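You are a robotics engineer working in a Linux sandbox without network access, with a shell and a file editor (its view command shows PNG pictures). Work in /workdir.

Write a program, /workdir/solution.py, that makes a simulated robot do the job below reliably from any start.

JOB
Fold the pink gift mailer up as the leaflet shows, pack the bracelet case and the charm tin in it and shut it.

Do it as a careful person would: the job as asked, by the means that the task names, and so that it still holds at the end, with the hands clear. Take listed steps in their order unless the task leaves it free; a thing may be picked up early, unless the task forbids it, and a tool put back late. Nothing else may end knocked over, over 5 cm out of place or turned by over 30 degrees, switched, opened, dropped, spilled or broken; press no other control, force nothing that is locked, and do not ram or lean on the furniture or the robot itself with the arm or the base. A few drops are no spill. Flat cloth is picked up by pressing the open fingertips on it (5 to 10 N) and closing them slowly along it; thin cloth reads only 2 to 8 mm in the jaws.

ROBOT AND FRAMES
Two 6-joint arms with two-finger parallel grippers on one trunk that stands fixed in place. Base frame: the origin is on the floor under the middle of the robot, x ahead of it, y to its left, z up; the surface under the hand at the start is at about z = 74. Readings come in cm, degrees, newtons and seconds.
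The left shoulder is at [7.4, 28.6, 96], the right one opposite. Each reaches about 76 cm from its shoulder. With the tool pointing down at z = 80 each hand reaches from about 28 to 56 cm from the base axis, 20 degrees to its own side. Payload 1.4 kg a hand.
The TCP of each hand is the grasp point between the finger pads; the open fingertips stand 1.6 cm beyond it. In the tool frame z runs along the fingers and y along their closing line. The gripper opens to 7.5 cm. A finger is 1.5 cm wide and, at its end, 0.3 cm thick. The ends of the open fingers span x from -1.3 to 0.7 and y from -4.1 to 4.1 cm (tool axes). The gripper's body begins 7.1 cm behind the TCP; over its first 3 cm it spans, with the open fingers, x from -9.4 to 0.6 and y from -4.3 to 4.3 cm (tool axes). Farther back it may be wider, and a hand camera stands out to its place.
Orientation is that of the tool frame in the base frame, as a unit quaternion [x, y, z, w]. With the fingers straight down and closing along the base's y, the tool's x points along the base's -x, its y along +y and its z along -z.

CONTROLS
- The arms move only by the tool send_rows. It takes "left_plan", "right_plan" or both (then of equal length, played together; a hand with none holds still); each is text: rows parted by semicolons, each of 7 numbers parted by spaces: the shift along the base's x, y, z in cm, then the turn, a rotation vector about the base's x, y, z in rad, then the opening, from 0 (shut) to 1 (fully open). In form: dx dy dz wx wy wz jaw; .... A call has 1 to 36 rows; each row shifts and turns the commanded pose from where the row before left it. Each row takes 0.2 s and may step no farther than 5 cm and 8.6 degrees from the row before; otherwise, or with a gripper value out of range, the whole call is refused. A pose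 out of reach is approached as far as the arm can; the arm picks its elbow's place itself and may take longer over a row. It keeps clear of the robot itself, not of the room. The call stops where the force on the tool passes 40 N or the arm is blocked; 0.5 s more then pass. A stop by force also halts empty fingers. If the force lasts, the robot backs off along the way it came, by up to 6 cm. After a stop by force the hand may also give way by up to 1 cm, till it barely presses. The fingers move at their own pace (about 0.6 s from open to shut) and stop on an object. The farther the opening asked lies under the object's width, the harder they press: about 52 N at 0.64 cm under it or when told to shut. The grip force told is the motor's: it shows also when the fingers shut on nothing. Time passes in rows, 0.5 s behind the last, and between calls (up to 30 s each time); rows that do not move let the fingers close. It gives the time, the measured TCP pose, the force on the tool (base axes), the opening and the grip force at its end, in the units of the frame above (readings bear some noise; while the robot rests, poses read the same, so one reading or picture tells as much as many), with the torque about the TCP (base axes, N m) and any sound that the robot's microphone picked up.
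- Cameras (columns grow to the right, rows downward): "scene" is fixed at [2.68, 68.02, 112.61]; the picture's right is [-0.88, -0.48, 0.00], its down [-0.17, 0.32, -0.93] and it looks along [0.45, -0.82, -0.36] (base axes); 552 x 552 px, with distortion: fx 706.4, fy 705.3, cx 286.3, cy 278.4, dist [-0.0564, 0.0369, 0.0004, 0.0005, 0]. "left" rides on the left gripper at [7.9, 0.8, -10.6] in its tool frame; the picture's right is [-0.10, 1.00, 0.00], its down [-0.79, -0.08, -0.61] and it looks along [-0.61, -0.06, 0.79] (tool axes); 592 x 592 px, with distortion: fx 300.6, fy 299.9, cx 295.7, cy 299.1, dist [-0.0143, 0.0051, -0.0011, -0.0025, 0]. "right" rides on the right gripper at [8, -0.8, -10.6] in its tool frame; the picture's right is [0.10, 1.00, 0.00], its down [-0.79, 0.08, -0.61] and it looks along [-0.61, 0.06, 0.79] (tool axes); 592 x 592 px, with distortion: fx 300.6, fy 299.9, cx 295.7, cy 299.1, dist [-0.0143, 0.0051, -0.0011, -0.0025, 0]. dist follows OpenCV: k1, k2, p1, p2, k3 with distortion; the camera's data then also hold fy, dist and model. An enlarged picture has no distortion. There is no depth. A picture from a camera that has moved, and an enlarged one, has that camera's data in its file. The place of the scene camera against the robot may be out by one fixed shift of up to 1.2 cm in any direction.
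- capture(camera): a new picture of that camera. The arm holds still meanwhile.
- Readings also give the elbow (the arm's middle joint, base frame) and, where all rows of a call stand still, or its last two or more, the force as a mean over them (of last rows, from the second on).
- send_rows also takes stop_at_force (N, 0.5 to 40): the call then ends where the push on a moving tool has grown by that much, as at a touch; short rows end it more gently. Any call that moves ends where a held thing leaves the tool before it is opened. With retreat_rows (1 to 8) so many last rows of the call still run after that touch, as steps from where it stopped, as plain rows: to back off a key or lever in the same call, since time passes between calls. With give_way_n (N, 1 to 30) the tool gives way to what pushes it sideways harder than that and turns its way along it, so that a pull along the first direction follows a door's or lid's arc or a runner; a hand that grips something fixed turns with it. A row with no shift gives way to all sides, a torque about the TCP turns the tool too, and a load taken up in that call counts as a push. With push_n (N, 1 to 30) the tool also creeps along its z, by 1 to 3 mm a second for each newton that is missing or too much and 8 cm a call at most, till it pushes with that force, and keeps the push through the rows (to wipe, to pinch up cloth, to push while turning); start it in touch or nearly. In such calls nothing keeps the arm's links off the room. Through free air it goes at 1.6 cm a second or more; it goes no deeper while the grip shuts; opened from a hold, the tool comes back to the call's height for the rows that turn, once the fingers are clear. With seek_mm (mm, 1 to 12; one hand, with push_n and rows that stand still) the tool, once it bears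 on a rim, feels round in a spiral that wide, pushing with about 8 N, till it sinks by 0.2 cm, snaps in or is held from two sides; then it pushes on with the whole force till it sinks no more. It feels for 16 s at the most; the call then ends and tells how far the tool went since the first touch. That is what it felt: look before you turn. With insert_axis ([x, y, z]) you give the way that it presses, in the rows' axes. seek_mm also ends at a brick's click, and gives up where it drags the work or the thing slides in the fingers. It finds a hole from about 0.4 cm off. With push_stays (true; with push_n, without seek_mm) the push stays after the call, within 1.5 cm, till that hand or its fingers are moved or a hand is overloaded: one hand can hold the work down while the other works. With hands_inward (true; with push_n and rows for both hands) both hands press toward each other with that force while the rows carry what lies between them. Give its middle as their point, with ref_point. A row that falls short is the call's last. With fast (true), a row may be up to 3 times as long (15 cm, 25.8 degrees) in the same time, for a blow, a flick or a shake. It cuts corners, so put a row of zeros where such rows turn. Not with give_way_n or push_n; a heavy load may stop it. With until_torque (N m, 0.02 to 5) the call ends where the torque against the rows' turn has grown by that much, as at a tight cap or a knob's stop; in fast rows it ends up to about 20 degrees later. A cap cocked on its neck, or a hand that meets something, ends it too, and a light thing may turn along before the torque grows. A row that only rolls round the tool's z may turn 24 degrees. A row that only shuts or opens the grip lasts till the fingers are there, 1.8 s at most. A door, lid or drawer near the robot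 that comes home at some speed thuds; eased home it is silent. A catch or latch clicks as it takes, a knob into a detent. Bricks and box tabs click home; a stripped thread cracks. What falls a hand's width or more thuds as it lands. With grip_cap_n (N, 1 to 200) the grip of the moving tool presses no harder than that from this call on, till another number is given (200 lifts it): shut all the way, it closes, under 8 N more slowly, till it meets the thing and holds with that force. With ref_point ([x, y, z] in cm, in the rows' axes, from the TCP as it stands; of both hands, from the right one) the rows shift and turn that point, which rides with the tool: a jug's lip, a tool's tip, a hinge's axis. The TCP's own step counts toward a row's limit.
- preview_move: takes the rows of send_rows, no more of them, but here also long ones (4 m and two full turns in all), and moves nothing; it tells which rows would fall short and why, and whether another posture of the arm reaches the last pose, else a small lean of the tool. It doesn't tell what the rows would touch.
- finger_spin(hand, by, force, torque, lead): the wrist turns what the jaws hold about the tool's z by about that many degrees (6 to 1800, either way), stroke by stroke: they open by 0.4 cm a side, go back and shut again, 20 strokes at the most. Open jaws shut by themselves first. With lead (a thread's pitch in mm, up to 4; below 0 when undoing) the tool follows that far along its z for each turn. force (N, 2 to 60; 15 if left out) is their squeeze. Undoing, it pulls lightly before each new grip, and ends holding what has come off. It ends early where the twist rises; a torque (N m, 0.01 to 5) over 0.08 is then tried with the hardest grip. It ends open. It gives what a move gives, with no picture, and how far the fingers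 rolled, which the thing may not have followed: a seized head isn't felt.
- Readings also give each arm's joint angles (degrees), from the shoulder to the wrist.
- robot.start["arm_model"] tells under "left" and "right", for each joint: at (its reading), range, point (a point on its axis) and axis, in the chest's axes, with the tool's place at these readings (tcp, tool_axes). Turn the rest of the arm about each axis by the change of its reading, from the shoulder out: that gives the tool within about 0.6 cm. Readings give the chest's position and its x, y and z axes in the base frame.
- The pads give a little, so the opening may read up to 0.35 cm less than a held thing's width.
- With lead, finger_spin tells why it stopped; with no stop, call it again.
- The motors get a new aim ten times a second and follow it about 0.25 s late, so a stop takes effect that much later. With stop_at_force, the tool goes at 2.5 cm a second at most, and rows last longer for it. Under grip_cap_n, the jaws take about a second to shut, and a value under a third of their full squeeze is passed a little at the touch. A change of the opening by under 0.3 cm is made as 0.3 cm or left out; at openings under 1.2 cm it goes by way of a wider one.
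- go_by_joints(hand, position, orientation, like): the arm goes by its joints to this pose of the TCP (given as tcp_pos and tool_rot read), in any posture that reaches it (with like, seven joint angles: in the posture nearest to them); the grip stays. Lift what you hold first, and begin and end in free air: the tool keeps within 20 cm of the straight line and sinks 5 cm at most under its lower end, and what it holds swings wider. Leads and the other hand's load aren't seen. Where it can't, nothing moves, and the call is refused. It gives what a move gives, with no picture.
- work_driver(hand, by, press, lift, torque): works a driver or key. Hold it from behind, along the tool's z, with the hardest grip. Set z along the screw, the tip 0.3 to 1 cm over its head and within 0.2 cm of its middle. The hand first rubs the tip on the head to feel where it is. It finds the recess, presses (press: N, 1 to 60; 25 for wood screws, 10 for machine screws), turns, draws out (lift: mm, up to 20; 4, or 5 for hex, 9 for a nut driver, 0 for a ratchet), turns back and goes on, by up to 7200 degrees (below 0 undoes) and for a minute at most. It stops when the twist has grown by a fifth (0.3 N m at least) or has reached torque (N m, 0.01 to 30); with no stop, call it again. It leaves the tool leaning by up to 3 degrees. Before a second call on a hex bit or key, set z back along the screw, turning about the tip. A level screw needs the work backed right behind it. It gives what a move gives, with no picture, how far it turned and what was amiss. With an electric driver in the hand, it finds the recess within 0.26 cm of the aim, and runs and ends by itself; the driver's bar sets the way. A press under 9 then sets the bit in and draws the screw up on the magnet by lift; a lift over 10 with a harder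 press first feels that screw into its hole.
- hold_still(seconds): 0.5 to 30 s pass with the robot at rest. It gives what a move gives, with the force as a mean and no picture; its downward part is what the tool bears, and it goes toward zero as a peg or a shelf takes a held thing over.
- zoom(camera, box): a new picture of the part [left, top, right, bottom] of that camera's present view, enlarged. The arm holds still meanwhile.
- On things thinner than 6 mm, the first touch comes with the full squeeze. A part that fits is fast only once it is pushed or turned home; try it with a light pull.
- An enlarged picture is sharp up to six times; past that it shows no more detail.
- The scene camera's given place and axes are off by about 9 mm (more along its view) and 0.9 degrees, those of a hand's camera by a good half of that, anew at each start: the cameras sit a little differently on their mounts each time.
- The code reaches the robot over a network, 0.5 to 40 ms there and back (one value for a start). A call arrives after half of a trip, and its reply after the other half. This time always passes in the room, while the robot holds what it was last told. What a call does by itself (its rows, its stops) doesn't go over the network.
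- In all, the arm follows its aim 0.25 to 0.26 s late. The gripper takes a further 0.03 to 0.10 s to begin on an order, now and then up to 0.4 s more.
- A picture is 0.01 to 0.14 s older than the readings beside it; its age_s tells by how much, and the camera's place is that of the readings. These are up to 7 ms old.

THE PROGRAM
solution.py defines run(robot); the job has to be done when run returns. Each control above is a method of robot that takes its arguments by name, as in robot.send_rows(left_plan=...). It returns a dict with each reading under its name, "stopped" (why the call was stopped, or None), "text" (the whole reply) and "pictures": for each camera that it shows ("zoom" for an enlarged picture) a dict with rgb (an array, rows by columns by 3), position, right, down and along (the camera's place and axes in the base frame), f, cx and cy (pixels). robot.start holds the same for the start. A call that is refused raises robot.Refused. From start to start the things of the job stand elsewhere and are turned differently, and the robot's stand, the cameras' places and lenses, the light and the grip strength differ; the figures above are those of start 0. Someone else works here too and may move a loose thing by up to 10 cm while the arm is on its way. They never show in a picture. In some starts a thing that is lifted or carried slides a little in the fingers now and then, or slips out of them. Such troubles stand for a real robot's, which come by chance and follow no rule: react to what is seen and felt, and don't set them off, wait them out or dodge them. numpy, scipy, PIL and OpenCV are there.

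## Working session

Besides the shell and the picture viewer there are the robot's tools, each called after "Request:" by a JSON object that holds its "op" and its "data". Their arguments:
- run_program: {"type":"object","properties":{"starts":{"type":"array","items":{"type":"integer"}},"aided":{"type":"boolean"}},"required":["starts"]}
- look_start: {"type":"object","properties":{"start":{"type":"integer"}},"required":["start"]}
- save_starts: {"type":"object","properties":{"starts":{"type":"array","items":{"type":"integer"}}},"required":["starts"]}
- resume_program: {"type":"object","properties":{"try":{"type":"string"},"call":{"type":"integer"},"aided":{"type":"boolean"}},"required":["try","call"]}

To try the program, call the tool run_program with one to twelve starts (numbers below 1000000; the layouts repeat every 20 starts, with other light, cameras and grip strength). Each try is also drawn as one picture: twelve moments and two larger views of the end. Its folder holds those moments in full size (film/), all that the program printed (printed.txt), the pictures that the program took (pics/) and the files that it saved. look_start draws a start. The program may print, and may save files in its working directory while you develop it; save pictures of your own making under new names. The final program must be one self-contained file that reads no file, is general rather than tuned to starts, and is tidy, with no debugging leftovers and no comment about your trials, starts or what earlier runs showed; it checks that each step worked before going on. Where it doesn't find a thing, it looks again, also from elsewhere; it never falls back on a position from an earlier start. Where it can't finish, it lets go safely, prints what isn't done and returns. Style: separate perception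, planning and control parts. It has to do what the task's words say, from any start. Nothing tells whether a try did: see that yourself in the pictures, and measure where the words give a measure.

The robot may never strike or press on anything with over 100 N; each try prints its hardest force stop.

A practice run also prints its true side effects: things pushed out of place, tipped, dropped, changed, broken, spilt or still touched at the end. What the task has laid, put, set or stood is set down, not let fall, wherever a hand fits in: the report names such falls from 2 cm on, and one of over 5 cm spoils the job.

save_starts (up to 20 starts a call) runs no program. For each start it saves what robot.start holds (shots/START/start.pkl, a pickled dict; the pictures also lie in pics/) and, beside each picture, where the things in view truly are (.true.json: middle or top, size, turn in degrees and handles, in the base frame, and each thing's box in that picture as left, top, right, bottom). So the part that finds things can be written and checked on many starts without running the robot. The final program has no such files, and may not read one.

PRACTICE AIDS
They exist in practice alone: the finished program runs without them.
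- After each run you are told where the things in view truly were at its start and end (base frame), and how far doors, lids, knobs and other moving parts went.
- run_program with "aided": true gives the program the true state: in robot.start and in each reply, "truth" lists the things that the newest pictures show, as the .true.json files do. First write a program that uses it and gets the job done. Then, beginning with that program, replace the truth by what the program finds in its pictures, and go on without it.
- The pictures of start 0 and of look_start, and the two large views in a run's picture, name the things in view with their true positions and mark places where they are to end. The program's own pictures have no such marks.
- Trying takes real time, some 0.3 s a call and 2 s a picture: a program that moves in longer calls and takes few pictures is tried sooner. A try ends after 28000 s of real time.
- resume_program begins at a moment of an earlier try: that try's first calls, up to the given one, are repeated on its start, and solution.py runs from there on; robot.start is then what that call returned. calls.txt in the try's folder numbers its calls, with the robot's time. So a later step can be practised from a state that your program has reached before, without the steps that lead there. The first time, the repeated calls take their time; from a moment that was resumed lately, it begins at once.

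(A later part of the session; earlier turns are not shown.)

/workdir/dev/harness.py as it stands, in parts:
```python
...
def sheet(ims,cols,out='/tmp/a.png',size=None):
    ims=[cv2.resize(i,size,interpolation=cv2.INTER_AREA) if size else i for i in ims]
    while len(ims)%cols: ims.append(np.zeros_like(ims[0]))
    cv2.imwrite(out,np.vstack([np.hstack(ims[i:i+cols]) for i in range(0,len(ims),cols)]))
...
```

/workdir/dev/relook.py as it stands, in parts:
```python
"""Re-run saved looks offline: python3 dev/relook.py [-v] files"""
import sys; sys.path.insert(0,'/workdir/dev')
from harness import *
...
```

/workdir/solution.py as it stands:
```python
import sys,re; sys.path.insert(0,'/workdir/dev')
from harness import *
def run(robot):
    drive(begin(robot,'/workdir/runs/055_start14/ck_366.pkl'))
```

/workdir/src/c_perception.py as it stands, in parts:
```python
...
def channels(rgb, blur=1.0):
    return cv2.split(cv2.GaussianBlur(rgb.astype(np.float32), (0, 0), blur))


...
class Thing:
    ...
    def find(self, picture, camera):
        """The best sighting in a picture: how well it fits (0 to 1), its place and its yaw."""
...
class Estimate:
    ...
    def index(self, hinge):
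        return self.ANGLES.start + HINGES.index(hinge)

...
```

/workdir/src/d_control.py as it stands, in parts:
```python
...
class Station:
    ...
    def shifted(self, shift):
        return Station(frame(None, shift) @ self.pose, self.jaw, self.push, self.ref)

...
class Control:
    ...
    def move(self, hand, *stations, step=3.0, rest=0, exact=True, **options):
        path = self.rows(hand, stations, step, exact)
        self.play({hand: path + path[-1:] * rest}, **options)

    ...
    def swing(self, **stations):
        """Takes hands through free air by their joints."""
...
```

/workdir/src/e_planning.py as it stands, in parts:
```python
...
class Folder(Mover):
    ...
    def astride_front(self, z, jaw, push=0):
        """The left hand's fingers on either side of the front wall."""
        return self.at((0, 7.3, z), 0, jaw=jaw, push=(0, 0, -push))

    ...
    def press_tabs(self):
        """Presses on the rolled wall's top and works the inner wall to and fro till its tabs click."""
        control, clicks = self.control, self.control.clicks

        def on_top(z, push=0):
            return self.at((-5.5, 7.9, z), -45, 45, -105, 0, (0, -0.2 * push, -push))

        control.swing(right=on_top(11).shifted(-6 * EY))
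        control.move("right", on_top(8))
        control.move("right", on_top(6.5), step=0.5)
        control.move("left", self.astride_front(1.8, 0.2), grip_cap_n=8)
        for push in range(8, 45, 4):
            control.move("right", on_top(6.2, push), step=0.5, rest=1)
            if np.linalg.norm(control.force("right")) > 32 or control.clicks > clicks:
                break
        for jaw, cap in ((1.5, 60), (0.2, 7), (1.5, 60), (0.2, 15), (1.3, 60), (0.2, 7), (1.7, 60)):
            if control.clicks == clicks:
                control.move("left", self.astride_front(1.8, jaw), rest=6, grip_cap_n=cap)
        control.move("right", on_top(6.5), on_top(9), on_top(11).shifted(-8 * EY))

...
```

```bash
cd /workdir; cat runs/056_start14/log.txt | cut -c1-200; cat runs/056_start14/printed.txt | tail
```

```text
STEP #366 roll the front wall  t=0 [39.1  7.3 -0.7]
  #367 come_over:102  l[-0. 22. 8.9] lag[-0. 0.5 -0.3] F[-6. -4. 2.] box 39.7 7.0 74.1 y-1 t0 | I=17 fS=82 fFE=84 fBE=85 nS=84 nFE=82 nBE=89
  #368 rise:97  r[-3.6 -3.4 9.4] lag[0.8 0.8 0.3] F[-5. -7. -2.] | 
  #369 come_over:102  r[-9.4 -2.5 8.9] lag[-0.1 -0.7 -0.2] F[5. 5. -2.] w4.00 g0 | 
  #370 roll_front:316  r[-9.3 -2.3 1.7] lag[-0. -0.5 0.1] F[-0. -1. 2.] w4.00 g0 | 
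  #371 roll_front:317  r[-8.5 -1.8 1.5] lag[0.1 -0. 0.2] F[-1. -0. 2.] w0.23 g32 box 39.9 7.0 74.2 y-1 t0 | nS=89
  #372 roll_front:318  r[-8.7 -2.1 1.1] lag[-0.1 -0.3 -0.2] F[0. 0. 21.] w0.23 g33 | 
  #373 roll_front:320  l[-0.2 21.7 2.1] lag[-0.2 0.2 0.1] F[-2. -0. 2.] | 
  #374 roll_front:321  l[-0.2 18.4 1.2] lag[-0.2 0.4 -0.4] F[5. 5. -4.] | I=18
  #375 roll_front:322  l[-0.2 9.6 7.1] lag[-0.2 0.6 -0.5] F[6. 4. -2.] w2.95 g0 | F=70 R=5 I=24 fFE=85 nFE=88
  #376 roll_front:324  l[-0.2 7. 7.3] lag[-0.2 0.1 -0.7] F[6. 4. -2.] w2.95 g0 | F=90 I=23 fS=81 fFE=90 nFE=90
  #377 roll_front:324  l[-0.3 6.6 7.1] lag[-0.3 0.6 -0.4] F[-4. 6. 8.] w3.50 g0 | R=12 I=30 fFE=92 nFE=94
  #378 roll_front:324  l[-0.2 5.9 6.6] lag[-0.2 0.6 -0.4] F[3. 7. 6.] w4.22 g1 | R=40 I=34 fFE=96 nFE=110
  #379 roll_front:329  l[-0.2 5.3 6.2] lag[-0.2 0.4 0.1] F[1. 7. 11.] w4.55 g1 box 39.9 7.0 74.1 y-2 t0 | R=47 I=43 fFE=97 nFE=114
  #380 roll_front:329  l[-0.2 4.7 5.7] lag[-0.2 -0. 0.7] F[-2. 4. 14.] w4.55 g2 | R=43 I=58 fFE=96 nFE=111
  #381 roll_front:329  l[-0.2 3.9 4.6] lag[-0.2 -0.3 0.7] F[-3. 1. 9.] w4.58 g3 | R=37 I=84 fS=83 fFE=93 nFE=98
  #382 roll_front:329  l[-0.1 4.2 3.5] lag[-0.1 -0.3 0.5] F[-5. -0. 8.] w4.30 g2 | F=89 I=97 fS=84 fFE=90 nFE=90
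  STOP 383 stopped in row 3 (left hand): the held thing left the tool; the commanded pose is now the  [-0.4, -0.6, 1.1] [-0.9, -2.0, 6.6]
  #384 roll_front:329  l[-0.2 5. 2.9] lag[-0.2 -0.4 0.3] F[-1. -4. 5.] w3.02 g3 box 39.9 7.1 74.1 y-1 t0 | R=41 I=108 fS=86
  #385 roll_front:329  l[-0.2 5.5 2.7] lag[-0.2 -0.6 0.2] F[-0. -4. 5.] w2.52 g3 | R=44 I=111
  #386 roll_front:330  l[-0.1 7.1 2.4] lag[-0.1 -0.2 0.1] F[-5. 1. 3.] w1.55 g6 | F=90 R=48 I=120 fS=87
  #387 roll_front:331  l[-0.1 7.3 2.2] lag[-0.1 -0. 0.4] F[-2. 1. 9.] w0.88 g18 | R=58 I=121
  #388 roll_front:332  r[-9.2 -2.2 0.9] lag[-0.5 -0.4 -0.4] F[-1. -0. -1.] w2.95 g0 | R=60 I=120
  #389 roll_front:333  r[-8.7 -1.6 8.6] lag[-0.1 0.2 -0.4] F[-0. 1. -3.] w2.95 g0 | 
  #390 press_tabs:342  r[-5.6 1.5 10.5] lag[-0.2 -0.4 -0.5] F[-1. -1. 4.] | fS=88
  #391 press_tabs:343  r[-6.2 7.5 7.7] lag[-0.7 -0.4 -0.3] F[-3. -4. 2.] | 
  #392 press_tabs:344  r[-6. 7.6 6.5] lag[-0.5 -0.3 -0. ] F[-1. -3. 7.] box 39.9 7.2 74.2 y-1 t1 | B=-1
  #393 press_tabs:345  l[-0.2 7.3 2.2] lag[-0.2 0. 0.4] F[-2. 1. 9.] w0.88 g19 | 
  #394 press_tabs:347  r[-6.2 7.6 6.1] lag[-0.7 -0.3 -0.1] F[-1. -4. 15.] | R=61 I=119
  #395 press_tabs:347  r[-6.3 7.5 5.9] lag[-0.8 -0.4 -0.3] F[-2. -5. 18.] | 
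  #396 press_tabs:347  r[-6.4 7.5 5.8] lag[-0.9 -0.4 -0.4] F[-2. -5. 20.] | 
  #397 press_tabs:347  r[-6.5 7.3 5.5] lag[-1. -0.6 -0.7] F[-1. -4. 22.] | 
  #398 press_tabs:347  r[-6.7 7.1 5.1] lag[-1.2 -0.8 -1.1] F[-1. -3. 22.] | 
  #399 press_tabs:347  r[-6.6 6.9 4.8] lag[-1.1 -1. -1.4] F[2. 2. 28.] | R=62 I=117
  #400 press_tabs:347  r[-6.7 6.8 4.7] lag[-1.2 -1.1 -1.5] F[3. 3. 29.] | R=66 I=114
  STOP 401 stopped in row 2 (right hand): the arm was blocked; the commanded pose is now the measured [0.0, 0.0, 0.3] [-1.3, -5.2, 11.1]
  #401 press_tabs:347  r[-6.2 7.5 6. ] lag[-0. -0. -0.] F[-1. -5. 11.] box 39.9 7.3 74.2 y-1 t0 | R=74 I=106
TROUBLE #401 a move was cut short: stopped in row 2 (right hand): the arm was blocked; the commanded pose is now the measured one drive:194 > fold_front:99 > press_tabs:347 > move:174 > _logged_play:1
```

```bash
cd /workdir; grep -l "click" runs/*/log.txt | head -20; for f in $(grep -l "click" runs/*/log.txt | tail -6); do echo == $f; grep -m1 -B7 -A3 "click" $f | cut -c1-210; done
```

```text
runs/038_start14/log.txt
== runs/038_start14/log.txt
#181 jaw  l[-0.1  7.3  1.8] lag[-0.1 -0.   0. ] F[-4.  2.  1.] w0.95 g8 | R=58
#182 press[-6.  3.  0.]  r[-5.9  7.5  6.4] lag[-0.4 -0.2 -0.1] F[-0. -1.  5.] box 39.6 3.7 74.2 y-1 t0 | R=59 I=120
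#183 press6[-7.  4.  2.]  r[-5.9  7.5  6.1] lag[-0.4 -0.2 -0.1] F[-1. -0. 11.] | R=60
#184 press12[-6.  3.  1.]  r[-6.1  7.4  5.8] lag[-0.6 -0.3 -0.4] F[-2. -3. 16.] | I=119
#185 press18[-6.  3.  1.]  r[-6.3  7.1  5.5] lag[-0.8 -0.6 -0.7] F[-2. -2. 21.] box 39.6 3.7 74.2 y-1 t1 | 
#186 press24[-4.  3.  1.]  r[-6.5  6.9  4.9] lag[-1.  -0.8 -1.3] F[ 1.  2. 25.] box 39.6 3.7 74.2 y-1 t0 | R=61
#187 press30[-5.  2.  1.]  r[-6.5  6.8  4.6] lag[-1.  -0.9 -1.6] F[-1.  0. 28.] | R=71 I=109
  TEXT 189 heard: click, click
#189 jaw  l[-0.   7.4  1.8] lag[-0.   0.1  0. ] F[ 1. -0. -0.] w1.73 g0 r[-6.5  6.7  4.4] lag[-1.  -1.  -1.8] F[-1. -1. 29.] | R=90 I=91 fS=89
#190 jaw  l[-0.   7.4  1.8] lag[-0.   0.1  0. ] F[-0. -0. -0.] w2.23 g0 r[-6.5  6.7  4.4] lag[-1.  -1.  -1.8] F[-1. -0. 28.] | R=91 I=89
#191 jaw  l[-0.   7.4  1.8] lag[-0.   0.1  0. ] F[ 0. -0. -0.] w0.90 g24 r[-6.5  6.7  4.4] lag[-1.  -1.  -1.8] F[-1. -0. 28.] | 
```

```bash
cd /workdir; python3 - <<'E'
p='src/e_planning.py'; s=open(p).read()
a=s.index('        control.swing(right=on_top(11)'); b=s.index('        control.move("right", on_top(6.5), on_top(9)')
s=s[:a]+'''        control.swing(right=on_top(11).shifted(-6 * EY))
        control.move("right", on_top(8))
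        control.move("right", on_top(6.5), step=0.5)
        for push, squeeze in ((12, 10), (18, 10), (23, 10), (27, 10), (27, 16), (29, 8)):
            if control.clicks == clicks:
                control.move("right", on_top(6.2, push), step=0.5, rest=1)
                control.move("left", self.astride_front(2.0, 1.3), rest=4, grip_cap_n=60)
            if control.clicks == clicks:
                control.move("left", self.astride_front(2.0, 0.2), rest=6, grip_cap_n=squeeze)
                control.move("left", self.astride_front(1.6, 0.2, 15), rest=2)
'''+s[b:]
open(p,'w').write(s)
E
python3 dev/mock.py 14 runs/055_start14/ck_366.pkl 2>&1 | tail -5
```

```text
mock ok
```

Request:
{"op": "resume_program", "data": {"try": "055_start14", "call": 366, "aided": true}}

```text
start 14: the program ran to its end; ended at 1714 s after 626 calls; force stops 0; side effects: none; picture: runs/057_start14/film.png
truly, at the start (base frame, cm): pink gift mailer middle [38.2, 3.9, 74.1], turned 177.0 degrees; bracelet case middle [41.8, -40.7, 74.9], turned 24.0 degrees; pink gift mailer inside top [38.2, 3.7, 74.3], turned 177.0 degrees; charm tin middle [38.3, 33.7, 74.8], turned -66.0 degrees; pink gift mailer wall top middle [38.8, 17.6, 74.1], turned to -0.0 degrees (shut 90.0, open 0.0); pink gift mailer front wall middle [38.7, 14.4, 74.1], turned to -0.0 degrees (shut 90.0, open 0.0); pink gift mailer inner wall middle [38.9, 20.7, 74.1], turned to -0.0 degrees (shut 90.0, open 0.0); pink gift mailer right front ear middle [27.2, 14.6, 74.1], turned to -0.0 degrees (shut 90.0, open 0.0); pink gift mailer left front ear middle [50.1, 13.6, 74.1], turned to -0.0 degrees (shut 90.0, open 0.0); pink gift mailer right lid wing middle [26.8, -16.5, 74.1], turned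 to 0.0 degrees (shut 90.0, open 0.0); pink gift mailer right side middle [26.7, 4.4, 74.1], turned to -0.0 degrees (shut 90.0, open 0.0); pink gift mailer lid middle [37.2, -16.6, 74.1], turned to 0.0 degrees (shut 90.0, open 0.0); pink gift mailer right back ear middle [26.2, -5.9, 74.1], turned to 0.0 degrees (shut 90.0, open 0.0); pink gift mailer back wall middle [37.7, -6.7, 74.1], turned to -0.0 degrees (shut 90.0, open 0.0); pink gift mailer lid flap middle [36.8, -26.2, 74.1], turned to 0.0 degrees (shut 90.0, open 0.0); pink gift mailer left side middle [49.7, 3.3, 74.1], turned to -0.0 degrees (shut 90.0, open 0.0)
truly, at the end (base frame, cm): pink gift mailer middle [38.5, 6.1, 74.1], turned -177.0 degrees; bracelet case middle [41.3, 5.4, 75.2], turned 92.0 degrees; pink gift mailer inside top [38.5, 5.9, 74.3], turned -177.0 degrees; charm tin middle [38.7, 39.3, 74.8], turned -66.0 degrees; pink gift mailer left back ear middle [44.7, -0.8, 77.1], turned to 92.4 degrees (shut 90.0, open 0.0); pink gift mailer back wall middle [39.1, -4.4, 74.1], turned to 0.0 degrees (shut 90.0, open 0.0); pink gift mailer left lid wing middle [47.8, -14.3, 76.3], turned to 91.5 degrees (shut 90.0, open 0.0); pink gift mailer right back ear middle [33.1, -1.5, 77.1], turned to 91.5 degrees (shut 90.0, open 0.0); pink gift mailer lid middle [39.6, -14.4, 74.1], turned to 0.0 degrees (shut 90.0, open 0.0); pink gift mailer left side middle [47.2, 6.6, 77.0], turned to 88.6 degrees (shut 90.0, open 0.0); pink gift mailer right lid wing middle [31.7, -15.2, 76.3], turned to 96.4 degrees (shut 90.0, open 0.0); pink gift mailer lid flap middle [40.1, -22.7, 76.3], turned to 62.0 degrees (shut 90.0, open 0.0); pink gift mailer right side middle [29.8, 5.6, 77.0], turned to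 88.6 degrees (shut 90.0, open 0.0); pink gift mailer wall top middle [38.1, 13.4, 79.9], turned to 76.2 degrees (shut 90.0, open 0.0); pink gift mailer inner wall middle [38.1, 13.1, 77.2], turned to 102.9 degrees (shut 90.0, open 0.0); pink gift mailer left front ear middle [43.9, 13.7, 77.1], turned to 89.6 degrees (shut 90.0, open 0.0)
truly, parts that move: pink gift mailer wall top turns from 90 (shut) to 0 (open) degrees: -0 at the start, -0 to 80.5 on the way, 76.2 at the end; pink gift mailer front wall turns from 90 (shut) to 0 (open) degrees: -0 at the start, -0 to 91.2 on the way, 89.7 at the end; pink gift mailer inner wall turns from 90 (shut) to 0 (open) degrees: -0 at the start, -0 to 122.2 on the way, 102.9 at the end; pink gift mailer right front ear turns from 90 (shut) to 0 (open) degrees: -0 at the start, -0 to 111.6 on the way, 89.6 at the end; pink gift mailer left front ear turns from 90 (shut) to 0 (open) degrees: -0 at the start, -0 to 97.3 on the way, 89.6 at the end; pink gift mailer right lid wing turns from 90 (shut) to 0 (open) degrees: 0 at the start, 0 to 162.3 on the way, 96.4 at the end; pink gift mailer right side turns from 90 (shut) to 0 (open) degrees: -0 at the start, -0 to 90 on the way, 88.6 at the end; pink gift mailer lid turns from 90 (shut) to 0 (open) degrees: 0 at the start, -0.8 to 4 on the way, 0 at the end
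```

```bash
cd /workdir; grep -n "press_tabs\|click" runs/057_start14/log.txt | cut -c1-170; grep "STEP\|LOOK\|THING\|TROUBLE\|STOP\|TEXT\|GIVE" runs/057_start14/log.txt | cut -c1-190; tail -3 runs/057_start14/printed.txt
```

```text
26:  #391 press_tabs:342  r[-5.7 1.4 10.5] lag[-0.3 -0.5 -0.5] F[0. 1. 3.] | 
27:  #392 press_tabs:343  r[-6.1 7.5 7.7] lag[-0.6 -0.4 -0.3] F[-3. -4. 3.] | 
28:  #393 press_tabs:344  r[-6. 7.6 6.5] lag[-0.5 -0.3 -0. ] F[-2. -3. 7.] box 39.9 7.2 74.2 y-1 t1 | B=-1
29:  #394 press_tabs:347  r[-6.2 7.5 5.9] lag[-0.7 -0.4 -0.3] F[-2. -5. 19.] box 39.9 7.2 74.4 y-1 t2 | R=61 I=118
30:  #395 press_tabs:348  l[-0.1 7.3 2.1] lag[-0.1 0. 0.1] F[-6. 2. 2.] w1.30 g1 | R=66 I=109 B=-2
31:  #396 press_tabs:350  l[-0.1 7.4 2.1] lag[-0.1 0.1 0.1] F[1. -0. 2.] w0.93 g9 | R=69 I=111 nS=88
32:  #397 press_tabs:351  l[-0.1 7.5 1.3] lag[-0.1 0.2 -0.3] F[-0. -0. 14.] w0.93 g10 box 39.9 7.3 74.3 y-1 t1 | R=78 I=103 fS=89
33:  TEXT 398 heard: click, click
34:  #398 press_tabs:347  r[-6.3 7.2 5.4] lag[-0.8 -0.7 -0.8] F[-2. -3. 22.] | R=80 I=100 B=-1
35:  #399 press_tabs:348  l[-0.1 7.5 1.9] lag[-0.1 0.2 -0.1] F[-1. 0. -2.] w1.32 g0 | I=99
36:  #400 press_tabs:352  r[-5.1 -0.3 10.5] lag[0.3 -0.2 -0.5] F[3. 3. -3.] box 39.9 7.4 74.2 y-1 t0 | 
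STEP #366 roll the front wall  t=0 [39.1  7.3 -0.7]
  STOP 383 stopped in row 3 (left hand): the held thing left the tool; the commanded pose is now the  [0.4, -0.7, 1.5] [-1.2, -2.8, 6.3]
  STOP 385 stopped in row 2 (left hand): the held thing left the tool; the commanded pose is now the  [-0.6, -0.2, 1.0] [-1.0, -2.8, 6.7]
  TEXT 398 heard: click, click
LOOK #409 right ok pose[39.4  7.5 -1.2] err[-0.5  0.1 -0.2] R=80(+9.3)!! I=99(-8.8)!! fBE=85(+0.5) nBE=89(-0.4)
STEP #409 fold the far back ear  t=747 [39.4  7.5 -1.2]
LOOK #432 right ok pose[39.5  7.8 -2. ] err[-0.4  0.2  0. ] fS=89(+0.4) fBE=94(-0.0)
STEP #432 fold the far wing  t=794 [39.5  7.8 -2. ]
LOOK #450 left ok pose[36.   6.3  0.6] err[-0.7 -0.1  0.6]
LOOK #481 right ok pose[36.1  6.4  0.4] err[-0.7  0.   0.4] fW=13(-0.6)
LOOK #508 right ok pose[ 35.9   8.4 -15.3] err[-0.5 -0.1 -0.3] fW=28(-0.5)
STEP #508 fold the far wing  t=940 [ 35.9   8.4 -15.3]
LOOK #528 left ok pose[ 35.4   6.4 -12.4] err[-0.7 -0.1  0.6]
LOOK #546 left ok pose[ 35.7   5.4 -10.7] err[-0.7  0.   0.3] fFE=90(+4.4)!! nFE=90(+4.3)!!
LOOK #565 left ok pose[ 35.4   5.7 -10.5] err[-0.7 -0.   0.5] R=78(-3.0) I=101(+2.8)
LOOK #592 right ok pose[ 35.5   5.9 -11.5] err[-0.6  0.   0.5] R=78(-7.0)!! I=101(+5.3?) fW=92(-0.1)
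STEP #592 fold the near wing  t=1063 [ 35.5   5.9 -11.5]
THING #596 charm tin [38.  36.4] err[-0.5 -0. ] -19 tilt0
THING #611 charm tin [38.2 39.3] err[-0.5  0. ] 59 tilt0
LOOK #630 left FAILED pose[41. 10.  0.] err[0.8 1.4 9. ] I=101(+5.2)!!
LOOK #635 left ok pose[39.7  8.6 -8.8] err[-0.5  0.   0.2]
LOOK #653 left ok pose[40.6  9.5 -5.9] err[-0.6  0.1  0.1]
LOOK #671 left ok pose[40.9  9.8 -5.2] err[-0.6  0.1  0.8]
LOOK #702 right ok pose[40.9 10.1 -4.9] err[-0.5  0.4  0.1] R=78(-4.8)!! I=101(+3.7?) nW=14(-0.8)
LOOK #730 right ok pose[40.3 10.7  6.7] err[-0.5  0.4  0.7] fFE=90(+3.4?) nFE=90(+5.9)!! nW=22(-2.1)
STEP #730 fold the near back ear  t=1282 [40.3 10.7  6.7]
LOOK #750 left ok pose[38.8  6.6  5.1] err[-0.5  0.2  0.1] fFE=90(+4.4)!!
LOOK #768 left ok pose[38.5  6.1  4.2] err[-0.6  0.   0.2] I=101(+2.5) nBE=88(+2.6)
LOOK #786 left ok pose[38.5  5.1  3.5] err[-0.6 -0.4  0.5] F=90(-4.2)!! I=101(+4.8)!! fBE=93(+4.9)!! nBE=88(+5.3)!!
LOOK #807 right ok pose[38.6  6.   3.1] err[-0.5  0.4  1.1] nS=89(-0.8) nBE=92(+0.4)
STEP #807 fold the near wing  t=1398 [38.6  6.   3.1]
LOOK #835 right ok pose[38.1  6.5  6.1] err[-0.5  0.4  0.1] nW=97(-1.2)
STEP #835 fold the flap  t=1453 [38.1  6.5  6.1]
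LOOK #864 right ok pose[38.1  6.3  6.2] err[-0.5  0.5  0.2] Fl=14(+1.0)
LOOK #892 right ok pose[37.9  6.7  6. ] err[-0.5  0.4  1. ] R=76(-5.6)!! I=103(+2.7) Fl=62(+1.2)
LOOK #911 left FAILED pose[38.5  6.   0. ] err[-0.9  0.9 -4. ] I=103(+2.6)
LOOK #916 left ok pose[38.8  5.2  4.5] err[-0.6  0.1  0.5] I=103(+2.6)
LOOK #934 left ok pose[37.9  6.3  3.4] err[-0.6  0.2  0.4]
STEP #934 pack the bracelet case  t=1620 [37.9  6.3  3.4]
THING #938 bracelet case [ 41.8 -40.3] err[-0.   0.4] 1 tilt0
THING #942 bracelet case [ 42.  -40.2] err[0.2 0.5] 1 tilt0
LOOK #963 right ok pose[38.   6.5  3.4] err[-0.5  0.4  0.4]
THING #966 bracelet case NOT SEEN
THING #968 bracelet case NOT SEEN
THING #988 bracelet case [45.1 -5.3] err[  3.8 -10.7] 9 tilt0
THING #990 bracelet case NOT SEEN
THING #992 bracelet case NOT SEEN
TROUBLE #992 the bracelet case is not to be seen drive:194 > <lambda>:171 > pack:209 > find_thing:54
```

```bash
cd /workdir; awk '/LOOK #481/,/LOOK #546/' runs/057_start14/log.txt | grep -v "picture_from\|park:\|rise:" | cut -c1-170; awk '/LOOK #702/,/LOOK #730/' runs/057_start14/log.txt | grep -v "picture_from\|park:\|rise:" | cut -c1-170;  grep -h "R=" runs/04[0-9]_start14/log.txt | tail -5 | cut -c1-200
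```

```text
LOOK #481 right ok pose[36.1  6.4  0.4] err[-0.7  0.   0.4] fW=13(-0.6)
  #483 come_over:102  r[13.7 -24.1 8.8] lag[-0.3 -0.6 -0.2] F[-4. -1. 2.] | 
  #484 come_over:102  l[-0.1 -13.7 8.8] lag[-0.1 0.8 -0.1] F[-4. 3. 1.] | 
  #485 hold_down:118  l[-0.3 -13.8 1.1] lag[-0.3 0.7 -0.1] F[0. 0. 2.] | 
  #486 hold_down:119  l[-0. -14.1 0.9] lag[-0. 0.4 0.1] F[0. 1. 3.] | 
  #487 hold_down:119  l[0. -14.1 0.6] lag[0. 0.4 0.1] F[0. -0. 3.] | 
  #488 hold_down:119  l[0. -14.1 0.4] lag[0. 0.4 0.2] F[-0. 1. 6.] | 
  #489 hold_down:119  l[-0. -14.2 0.3] lag[-0. 0.3 0.4] F[-2. 3. 12.] | 
  #490 hold_down:119  l[-0.6 -13.1 0.2] lag[-0.6 1.4 -1.6] F[1. -3. 5.] box 36.6 6.7 74.2 y0 t0 | 
  #491 hold_down:119  l[-0.6 -13.1 0.1] lag[-0.6 1.4 -1.3] F[-4. 1. 12.] | 
  #492 hold_down:119  l[-0.4 -13.2 0. ] lag[-0.4 1.3 -0.8] F[-1. 1. 19.] | 
  #493 come_over:102  r[14.5 -24.1 8.7] lag[-0.1 -0.6 -0.3] F[-7. -0. 1.] | 
  #494 fold_over:251  r[14.1 -24.1 1.8] lag[-0.5 -0.6 -0.2] F[-2. 0. 3.] | 
  #495 fold_over:252  r[12.4 -24. 2.6] lag[0.8 -0.5 -0.3] F[11. 0. -3.] box 36.7 6.7 74.2 y-1 t0 | L=4 fW=30
  #496 fold_over:254  r[9.3 -24.9 2.2] lag[4.1 -1.4 0.4] F[8. -6. 8.] box 36.8 6.8 74.2 y-6 t0 | L=0 fW=41
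  #497 fold_over:255  r[8.1 -24.7 1.3] lag[3.9 -2.2 -0.2] F[11. -8. 2.] box 36.3 7.4 74.2 y-9 t0 | fW=25
  #498 fold_over:255  r[6.7 -24.4 1.5] lag[3.4 -2.8 -0.4] F[11. -12. 2.] box 36.2 7.9 74.2 y-12 t0 | fW=28
  #499 fold_over:255  r[5.5 -24.2 1.6] lag[3.3 -3.3 -0.6] F[10. -12. 3.] box 36.4 8.4 74.2 y-15 t0 | fW=29 nW=1
  #501 fold_over:257  r[11.8 -24.1 3.7] lag[0.1 -0.6 -0.3] F[-6. 0. 2.] | 
LOOK #508 right ok pose[ 35.9   8.4 -15.3] err[-0.5 -0.1 -0.3] fW=28(-0.5)
STEP #508 fold the far wing  t=940 [ 35.9   8.4 -15.3]
  #511 come_over:102  l[-0.3 0.4 9. ] lag[-0.3 0.4 0.1] F[-2. 1. 2.] | 
  #512 slide_mailer:117  l[-0.5 0.5 2.1] lag[-0.5 0.5 0.2] F[0. -0. 2.] | 
  #513 slide_mailer:118  l[-0.1 0.4 1.4] lag[-0.1 0.4 0.1] F[-0. -0. 3.] | 
  #514 slide_mailer:118  l[-0.1 0.3 1.1] lag[-0.1 0.3 0.1] F[0. -0. 3.] | 
  #515 slide_mailer:118  l[-0.1 0.3 0.8] lag[-0.1 0.3 0.1] F[1. -0. 3.] | 
  #516 slide_mailer:118  l[-0.1 0.4 0.5] lag[-0.1 0.4 0.1] F[-1. -0. 3.] | 
  #517 slide_mailer:118  l[-0.1 0.3 0.3] lag[-0.1 0.3 0.2] F[-1. 0. 4.] | 
  #518 slide_mailer:118  l[-0.1 0.4 0.2] lag[-0.1 0.4 0.4] F[-2. 2. 9.] | 
  #519 slide_mailer:118  l[-0.1 0.3 0.1] lag[-0.1 0.3 0.6] F[-3. 1. 18.] | 
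  #520 slide_mailer:118  l[-0.2 0.3 0.2] lag[-0.2 0.3 -0.3] F[-2. 2. 14.] | 
  #521 slide_mailer:120  l[0.1 -1.7 0.2] lag[-0. -0.3 -0.2] F[-3. 7. 12.] box 36.2 7.3 74.1 y-14 t0 | fW=28
  #522 slide_mailer:120  l[0.4 -2.8 0.2] lag[0.1 -0.4 -0.2] F[-4. 8. 16.] box 36.1 6.5 74.1 y-13 t0 | 
  #523 slide_mailer:121  l[0.3 -2.3 4. ] lag[0.1 0.1 -0.3] F[-0. -0. -4.] | nBE=88
LOOK #528 left ok pose[ 35.4   6.4 -12.4] err[-0.7 -0.1  0.6]
  #530 come_over:102  l[-0.1 0.5 9. ] lag[-0.1 0.5 0. ] F[1. -1. 2.] | 
  #531 slide_mailer:117  l[-0.3 0.6 2.1] lag[-0.3 0.6 0.2] F[-0. 0. 2.] | 
  #532 slide_mailer:118  l[-0.1 0.5 1.5] lag[-0.1 0.5 0.2] F[-1. -0. 3.] | 
  #533 slide_mailer:118  l[-0. 0.4 1.1] lag[-0. 0.4 0.1] F[0. 1. 2.] | 
  #534 slide_mailer:118  l[-0. 0.5 0.8] lag[-0. 0.5 0.1] F[-3. 2. 2.] | 
  #535 slide_mailer:118  l[0. 0.5 0.5] lag[0. 0.5 0.1] F[-2. 1. 2.] | 
  #536 slide_mailer:118  l[-0. 0.5 0.3] lag[-0. 0.5 0.2] F[1. 1. 4.] | 
  #537 slide_mailer:118  l[-0. 0.4 0.2] lag[-0. 0.4 0.4] F[-0. 1. 9.] | 
  #538 slide_mailer:118  l[-0.1 0.5 0.2] lag[-0.1 0.5 -0.3] F[-1. 3. 15.] | 
  #539 slide_mailer:120  l[0.6 -0.9 0.2] lag[0.5 -0.7 -0.2] F[-3. 4. 15.] box 36.3 5.6 74.1 y-11 t0 | 
  #540 slide_mailer:120  l[0.8 -1.2 0.2] lag[0.6 -0.9 -0.2] F[-3. 5. 11.] | 
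  #541 slide_mailer:121  l[0.2 -0.2 4. ] lag[0.1 0.2 -0.3] F[-1. -0. -2.] box 36.4 5.4 74.1 y-11 t0 | 
LOOK #546 left ok pose[ 35.7   5.4 -10.7] err[-0.7  0.   0.3] fFE=90(+4.4)!! nFE=90(+4.3)!!
LOOK #702 right ok pose[40.9 10.1 -4.9] err[-0.5  0.4  0.1] R=78(-4.8)!! I=101(+3.7?) nW=14(-0.8)
  #704 come_over:102  r[-14.6 -24.5 8.2] lag[-0.6 -1. -0.8] F[1. 3. -0.] | 
  #705 come_over:102  l[-0. -13.6 9.1] lag[-0. 0.9 0.1] F[-4. 2. 0.] | 
  #706 hold_down:118  l[-0.2 -13.5 1.4] lag[-0.2 1. 0.2] F[0. -0. 3.] | 
  #707 hold_down:119  l[0.1 -13.8 1.1] lag[0.1 0.7 0.3] F[-1. 0. 4.] | 
  #708 hold_down:119  l[0.2 -13.8 0.7] lag[0.2 0.7 0.2] F[-2. 0. 2.] | 
  #709 hold_down:119  l[0.2 -13.7 0.4] lag[0.2 0.8 0.2] F[-6. 5. 4.] | 
  #710 hold_down:119  l[0.1 -13.8 0.4] lag[0.1 0.7 0.5] F[-5. 5. 8.] | 
  #711 hold_down:119  l[-0. -13.9 0.3] lag[-0. 0.6 0.7] F[-1. 3. 12.] | 
  #712 hold_down:119  l[-0. -13.4 0.3] lag[-0. 1.1 -1.2] F[5. -5. 5.] | 
  #713 hold_down:119  l[-0. -13.4 0.2] lag[-0. 1.1 -0.9] F[-1. -1. 12.] | 
  #714 hold_down:119  l[-0.1 -13.5 0.1] lag[-0.1 1. -0.4] F[-4. 2. 19.] | 
  #715 come_over:102  r[-14.8 -24.2 8.4] lag[-0.2 -0.7 -0.6] F[4. 1. 1.] | 
  #716 fold_over:251  r[-14.5 -23.4 1.9] lag[0.1 0.1 -0.1] F[-2. -2. 2.] | 
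  #717 fold_over:252  r[-12.4 -24. 2.4] lag[-0.8 -0.5 -0.5] F[-5. 2. -7.] box 41.2 9.6 74.2 y-4 t0 | L=4 nW=28
  #718 fold_over:254  r[-9.6 -25.6 1. ] lag[-4.4 -2.1 -0.8] F[-14. -5. 6.] box 40.6 9.7 74.2 y4 t0 | L=0 nW=17
  #719 fold_over:255  r[-9.1 -25.5 1.4] lag[-4.7 -3.1 -1.1] F[-15. -9. 5.] box 40.6 9.8 74.2 y5 t0 | nW=22
  #720 fold_over:255  r[-8.7 -25.3 1.5] lag[-5.3 -4. -1.3] F[-15. -11. 5.] box 40.7 10.0 74.2 y6 t0 | nW=23
  #721 fold_over:255  r[-8.2 -25.1 1.6] lag[-5.7 -4.8 -1.4] F[-16. -14. 6.] box 40.9 10.2 74.2 y7 t0 | 
  #723 fold_over:257  r[-12.4 -24.2 3.5] lag[-0.7 -0.7 -0.5] F[4. 1. -1.] | 
LOOK #730 right ok pose[40.3 10.7  6.7] err[-0.5  0.4  0.7] fFE=90(+3.4?) nFE=90(+5.9)!! nW=22(-2.1)
#460 backstop  l[0.1 8.3 4.6] lag[ 0.1  0.3 -0.3] F[-6.  0.  3.] w1.75 g0 r[-0.2 -7.  10.2] lag[-0.2 -0.2 -0.1] F[-4. -2.  2.] box 37.5 4.1 74.1 y1 t0 | R=88 L=4
#458 lid15[1. 0. 6.]  r[-0.4 -6.3 12.6] lag[-0.4 -0.2 -0.1] F[-5. -3.  2.] box 37.3 3.7 74.2 y0 t0 | F=90 R=90 I=91 B=90 L=11 Fl=64 fS=89 fFE=90? fBE=89? fW=93 nS=89 nFE=90 nBE=90 nW=95
#460 backstop  l[-0.1  8.3  4.4] lag[-0.1  0.4 -0.5] F[ 2.  1. -1.] w1.75 g0 r[-0.3 -6.2 12.6] lag[-0.3 -0.1 -0.1] F[-4. -3.  1.] box 37.5 4.1 74.1 y1 t0 | R=88 L=9 fBE=90
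#458 lid15[1. 0. 6.]  r[-0.5 -6.2 13. ] lag[-0.5 -0.3 -0.1] F[-4. -3.  1.] box 37.3 3.7 74.2 y0 t0 | F=90 R=90 I=91 B=90 L=11 Fl=64 fS=89 fFE=90? fBE=89? fW=93 nS=89 nFE=90 nBE=90 nW=95
#460 backstop  l[0.1 8.1 4.9] lag[ 0.1  0.4 -0.4] F[-5.  0.  2.] w1.75 g0 r[-0.3 -6.1 13. ] lag[-0.3 -0.2 -0.1] F[-2. -2.  1.] box 37.5 3.9 74.1 y1 t0 | R=88 fBE=90
```

```bash
cd /workdir; ls runs | tr '\n' ' '; grep -l "slide_mailer" runs/*/log.txt; for r in 051 052 053 054 055; do grep -h "slide_mailer:1[12][09]\|LOOK" runs/${r}_*/log.txt | grep -A1 slide_mailer | cut -c1-150 | head -8; done
```

```text
002_start15 003_start7 004_start14 005_start14 006_start14 007_start14 008_start14 009_start14 010_start14 011_start14 012_start14 013_start14 014_start14 015_start14 016_start14 017_start14 018_start14 019_start14 020_start14 021_start14 022_start14 023_start14 024_start14 025_start14 026_start14 027_start14 028_start14 029_start14 030_start14 031_start14 032_start14 033_start14 034_start14 035_start14 036_start14 037_start14 038_start14 039_start14 040_start14 041_start14 042_start14 043_start14 044_start14 045_start14 046_start14 047_start14 048_start14 049_start1 049_start12 049_start13 049_start19 049_start3 049_start4 050_start14 051_start14 052_start14 053_start14 054_start14 055_start14 056_start14 057_start14 runs/050_start14/log.txt
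runs/051_start14/log.txt
runs/052_start14/log.txt
runs/053_start14/log.txt
runs/054_start14/log.txt
runs/055_start14/log.txt
runs/057_start14/log.txt
  #97 slide_mailer:119  l[-0.4 1.9 0.1] lag[-0.2 0.5 -0.4] F[2. -7. 15.] w7.50 box 38.1 5.5 74.1 y-2 t0 | 
  #98 slide_mailer:120  l[-0. 1.4 4. ] lag[0.1 0. -0.3] F[0. -1. -4.] w7.50 box 38.0 5.9 74.2 y-2 t0 | 
LOOK #102 left ok pose[37.3  5.9 -2. ] err[-0.7 -0.  -0. ]
  #97 slide_mailer:119  l[-0.9 1.7 0.1] lag[-0.2 0.3 -0.4] F[4. -7. 16.] w7.50 box 37.9 5.3 74.1 y-2 t0 | 
  #98 slide_mailer:120  l[-0.5 1.4 3.9] lag[0.1 0.1 -0.4] F[1. -1. -3.] w7.50 box 37.5 5.9 74.1 y-2 t0 | 
LOOK #102 left ok pose[36.8  5.9 -2. ] err[-0.7 -0.   0. ]
  #97 slide_mailer:119  l[-0.9 1.7 0. ] lag[-0.2 0.3 -0.3] F[5. -6. 29.] box 37.9 5.4 74.1 y-2 t0 | 
  #98 slide_mailer:120  l[-0.5 1.4 3.9] lag[0.1 0. -0.4] F[-0. -1. -4.] box 37.6 5.8 74.1 y-2 t0 | 
LOOK #102 left ok pose[36.9  5.8 -1.9] err[-0.7 -0.   0.1]
--
  #134 slide_mailer:119  l[-1.4 0.7 0. ] lag[-0.5 0.5 -0.5] F[10. -3. 18.] box 37.0 5.9 74.1 y-2 t0 | 
  #135 slide_mailer:120  l[-0.7 0.2 4. ] lag[0.2 0. -0.3] F[-0. 0. -4.] box 36.6 6.1 74.1 y-2 t0 | 
LOOK #139 left ok pose[35.9  6.1 -1.5] err[-0.7 -0.   0.5]
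--
  #97 slide_mailer:119  l[-0.9 1.7 0.1] lag[-0.3 0.4 -0.4] F[5. -7. 15.] box 37.8 5.4 74.1 y-2 t0 | 
  #98 slide_mailer:120  l[-0.5 1.4 4. ] lag[0.1 0.1 -0.3] F[0. -1. -4.] box 37.5 5.9 74.1 y-2 t0 | 
LOOK #102 left ok pose[36.8  5.9 -2. ] err[-0.7 -0.  -0. ]
--
  #146 slide_mailer:119  l[-2.2 0.6 0. ] lag[-0.6 0.4 -0.5] F[9. -1. 16.] box 37.1 6.0 74.1 y-2 t0 | 
  #147 slide_mailer:120  l[-1.6 0.1 4. ] lag[0. -0. -0.3] F[2. -2. -3.] box 36.8 6.1 74.1 y-2 t0 | 
LOOK #151 left ok pose[36.1  6.  -1.6] err[-0.7 -0.1  0.4]
--
  #102 slide_mailer:120  l[-1.1 2. 0.1] lag[-0.4 0.7 -0.5] F[5. -8. 14.] box 37.6 5.7 74.1 y-2 t0 | 
LOOK #107 left ok pose[36.7  5.9 -1.8] err[-0.7 -0.   0.2]
--
  #194 slide_mailer:120  l[3.8 3.1 0.2] lag[0.2 0.4 -0.3] F[-8. -3. 14.] box 38.1 7.1 74.1 y0 t0 | 
LOOK #200 left ok pose[37.7  7.3 -0. ] err[-0.5  0.1 -0. ]
```

```bash
cd /workdir; cat > /tmp/th.py <<'E'
import sys; sys.path.insert(0,'/workdir/dev')
from harness import *
ims=[]
for f in sys.argv[1:]:
    d=pickle.load(open(f,'rb'))
    for p,cam in d['views'][:1]:
        im=p.rgb[...,::-1].copy(); ims.append(im)
        for th in THINGS:
            if th.name in d['names']: print(f,th.name,th.find(p,cam), d['T'][th.name]['centre'])
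        t=CASE.tint(*channels(p.rgb,0.8)); ims.append(cv2.applyColorMap(np.clip(t*300,0,255).astype(np.uint8),cv2.COLORMAP_JET))
sheet(ims,4,size=(400,400))
E
python3 /tmp/th.py runs/057_start14/thing_966.pkl runs/057_start14/thing_968.pkl runs/057_start14/thing_938.pkl runs/057_start14/thing_988.pkl
```

```text
runs/057_start14/thing_966.pkl bracelet case (np.float32(0.3458126), array([69.42,  4.34]), 42.29362869262695) [41.3, 5.4, 75.2]
runs/057_start14/thing_968.pkl bracelet case (0.5196609660272365, array([27.56, 69.54]), 12.920455932617188) [41.3, 5.4, 75.2]
runs/057_start14/thing_938.pkl bracelet case (0.9132712745208972, array([ 41.78, -40.35]), 24.681167602539062) [41.8, -40.7, 74.9]
runs/057_start14/thing_988.pkl bracelet case (0.7899845637403531, array([40.94,  6.13]), -89.86619527637959) [41.3, 5.4, 75.2]
```

View /tmp/a.png

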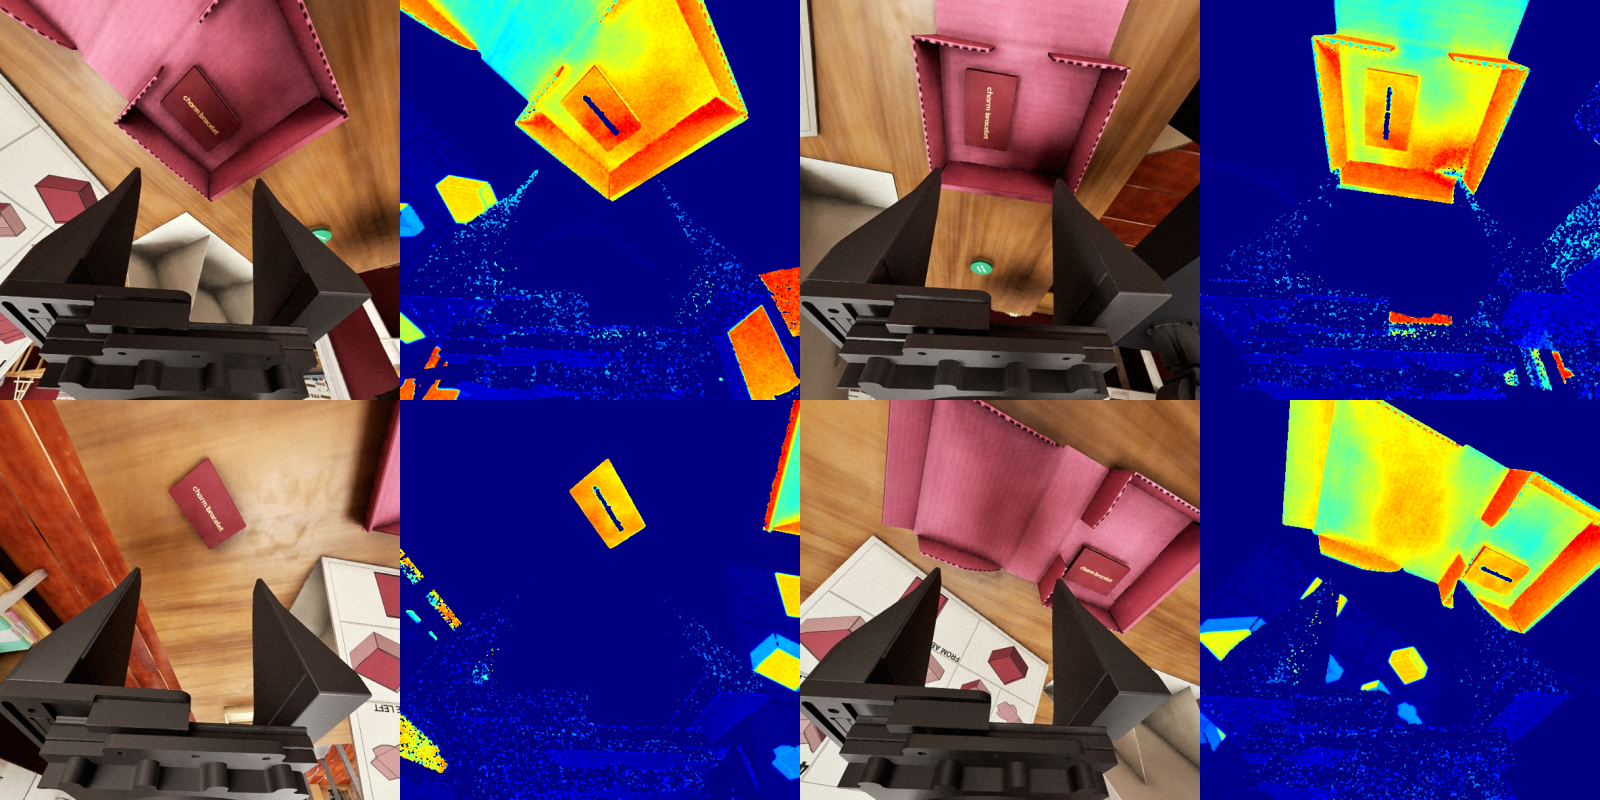

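```bash
cd /workdir; cat dev/relook.py; python3 dev/relook.py -v runs/057_start14/look_911.pkl runs/057_start14/look_786.pkl 2>&1 | tail -20
```

```text
"""Re-run saved looks offline: python3 dev/relook.py [-v] files"""
import sys; sys.path.insert(0,'/workdir/dev')
from harness import *
import harness
def relook(f):
    d=pickle.load(open(f,'rb')); e=Estimate(d['arms']); e.mean,e.cov=d['pre'][0].copy(),d['pre'][1].copy(); t=time.time()
    ok=harness._track(e,d['pictures'],d['changed']); T=d['T']; s='%s %s %.1fs'%(f.split('runs/')[-1],'ok' if ok else 'FAILED',time.time()-t); worst=0 if ok else 99
    if 'pink gift mailer' in T:
        m=T['pink gift mailer']; s+=' err%s'%(e.mean[e.POSE]-np.r_[m['centre'][:2],m['yaw']%360-180]).round(1)
        for h in HINGES:
            if h in T and h in d['fresh']:
                x=e.angles[h]-T[h]['now']; worst=max(worst,abs(x))
                if h in d['changed'] or abs(x)>2.5: s+=' %s=%.0f(%+.1f)'%(SH[h],T[h]['now'],x)
    else: s+=' pose%s '%e.mean[e.POSE].round(1)+' '.join('%s=%.0f'%(SH[h],e.angles[h]) for h in d['changed'])
    return d,e,s,worst
if __name__=='__main__':
    v='-v' in sys.argv; ims=[]; lim=[float(a[2:]) for a in sys.argv if a.startswith('-w')]
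    for f in [a for a in sys.argv[1:] if a[0]!='-']:
        d,e,s,w=relook(f)
        if not lim or w>lim[0]: print(s,flush=True)
        if v: ims+=[overlay(e,p)[:400] for p in d['pictures']]
    if v: sheet(ims,2)
057_start14/look_911.pkl FAILED 0.7s err[-0.9  0.9 -4. ] I=103(+2.6)
057_start14/look_786.pkl ok 0.2s err[-0.6 -0.4  0.5] F=90(-4.2) I=101(+4.8) fBE=93(+4.9) nBE=88(+5.3)
```

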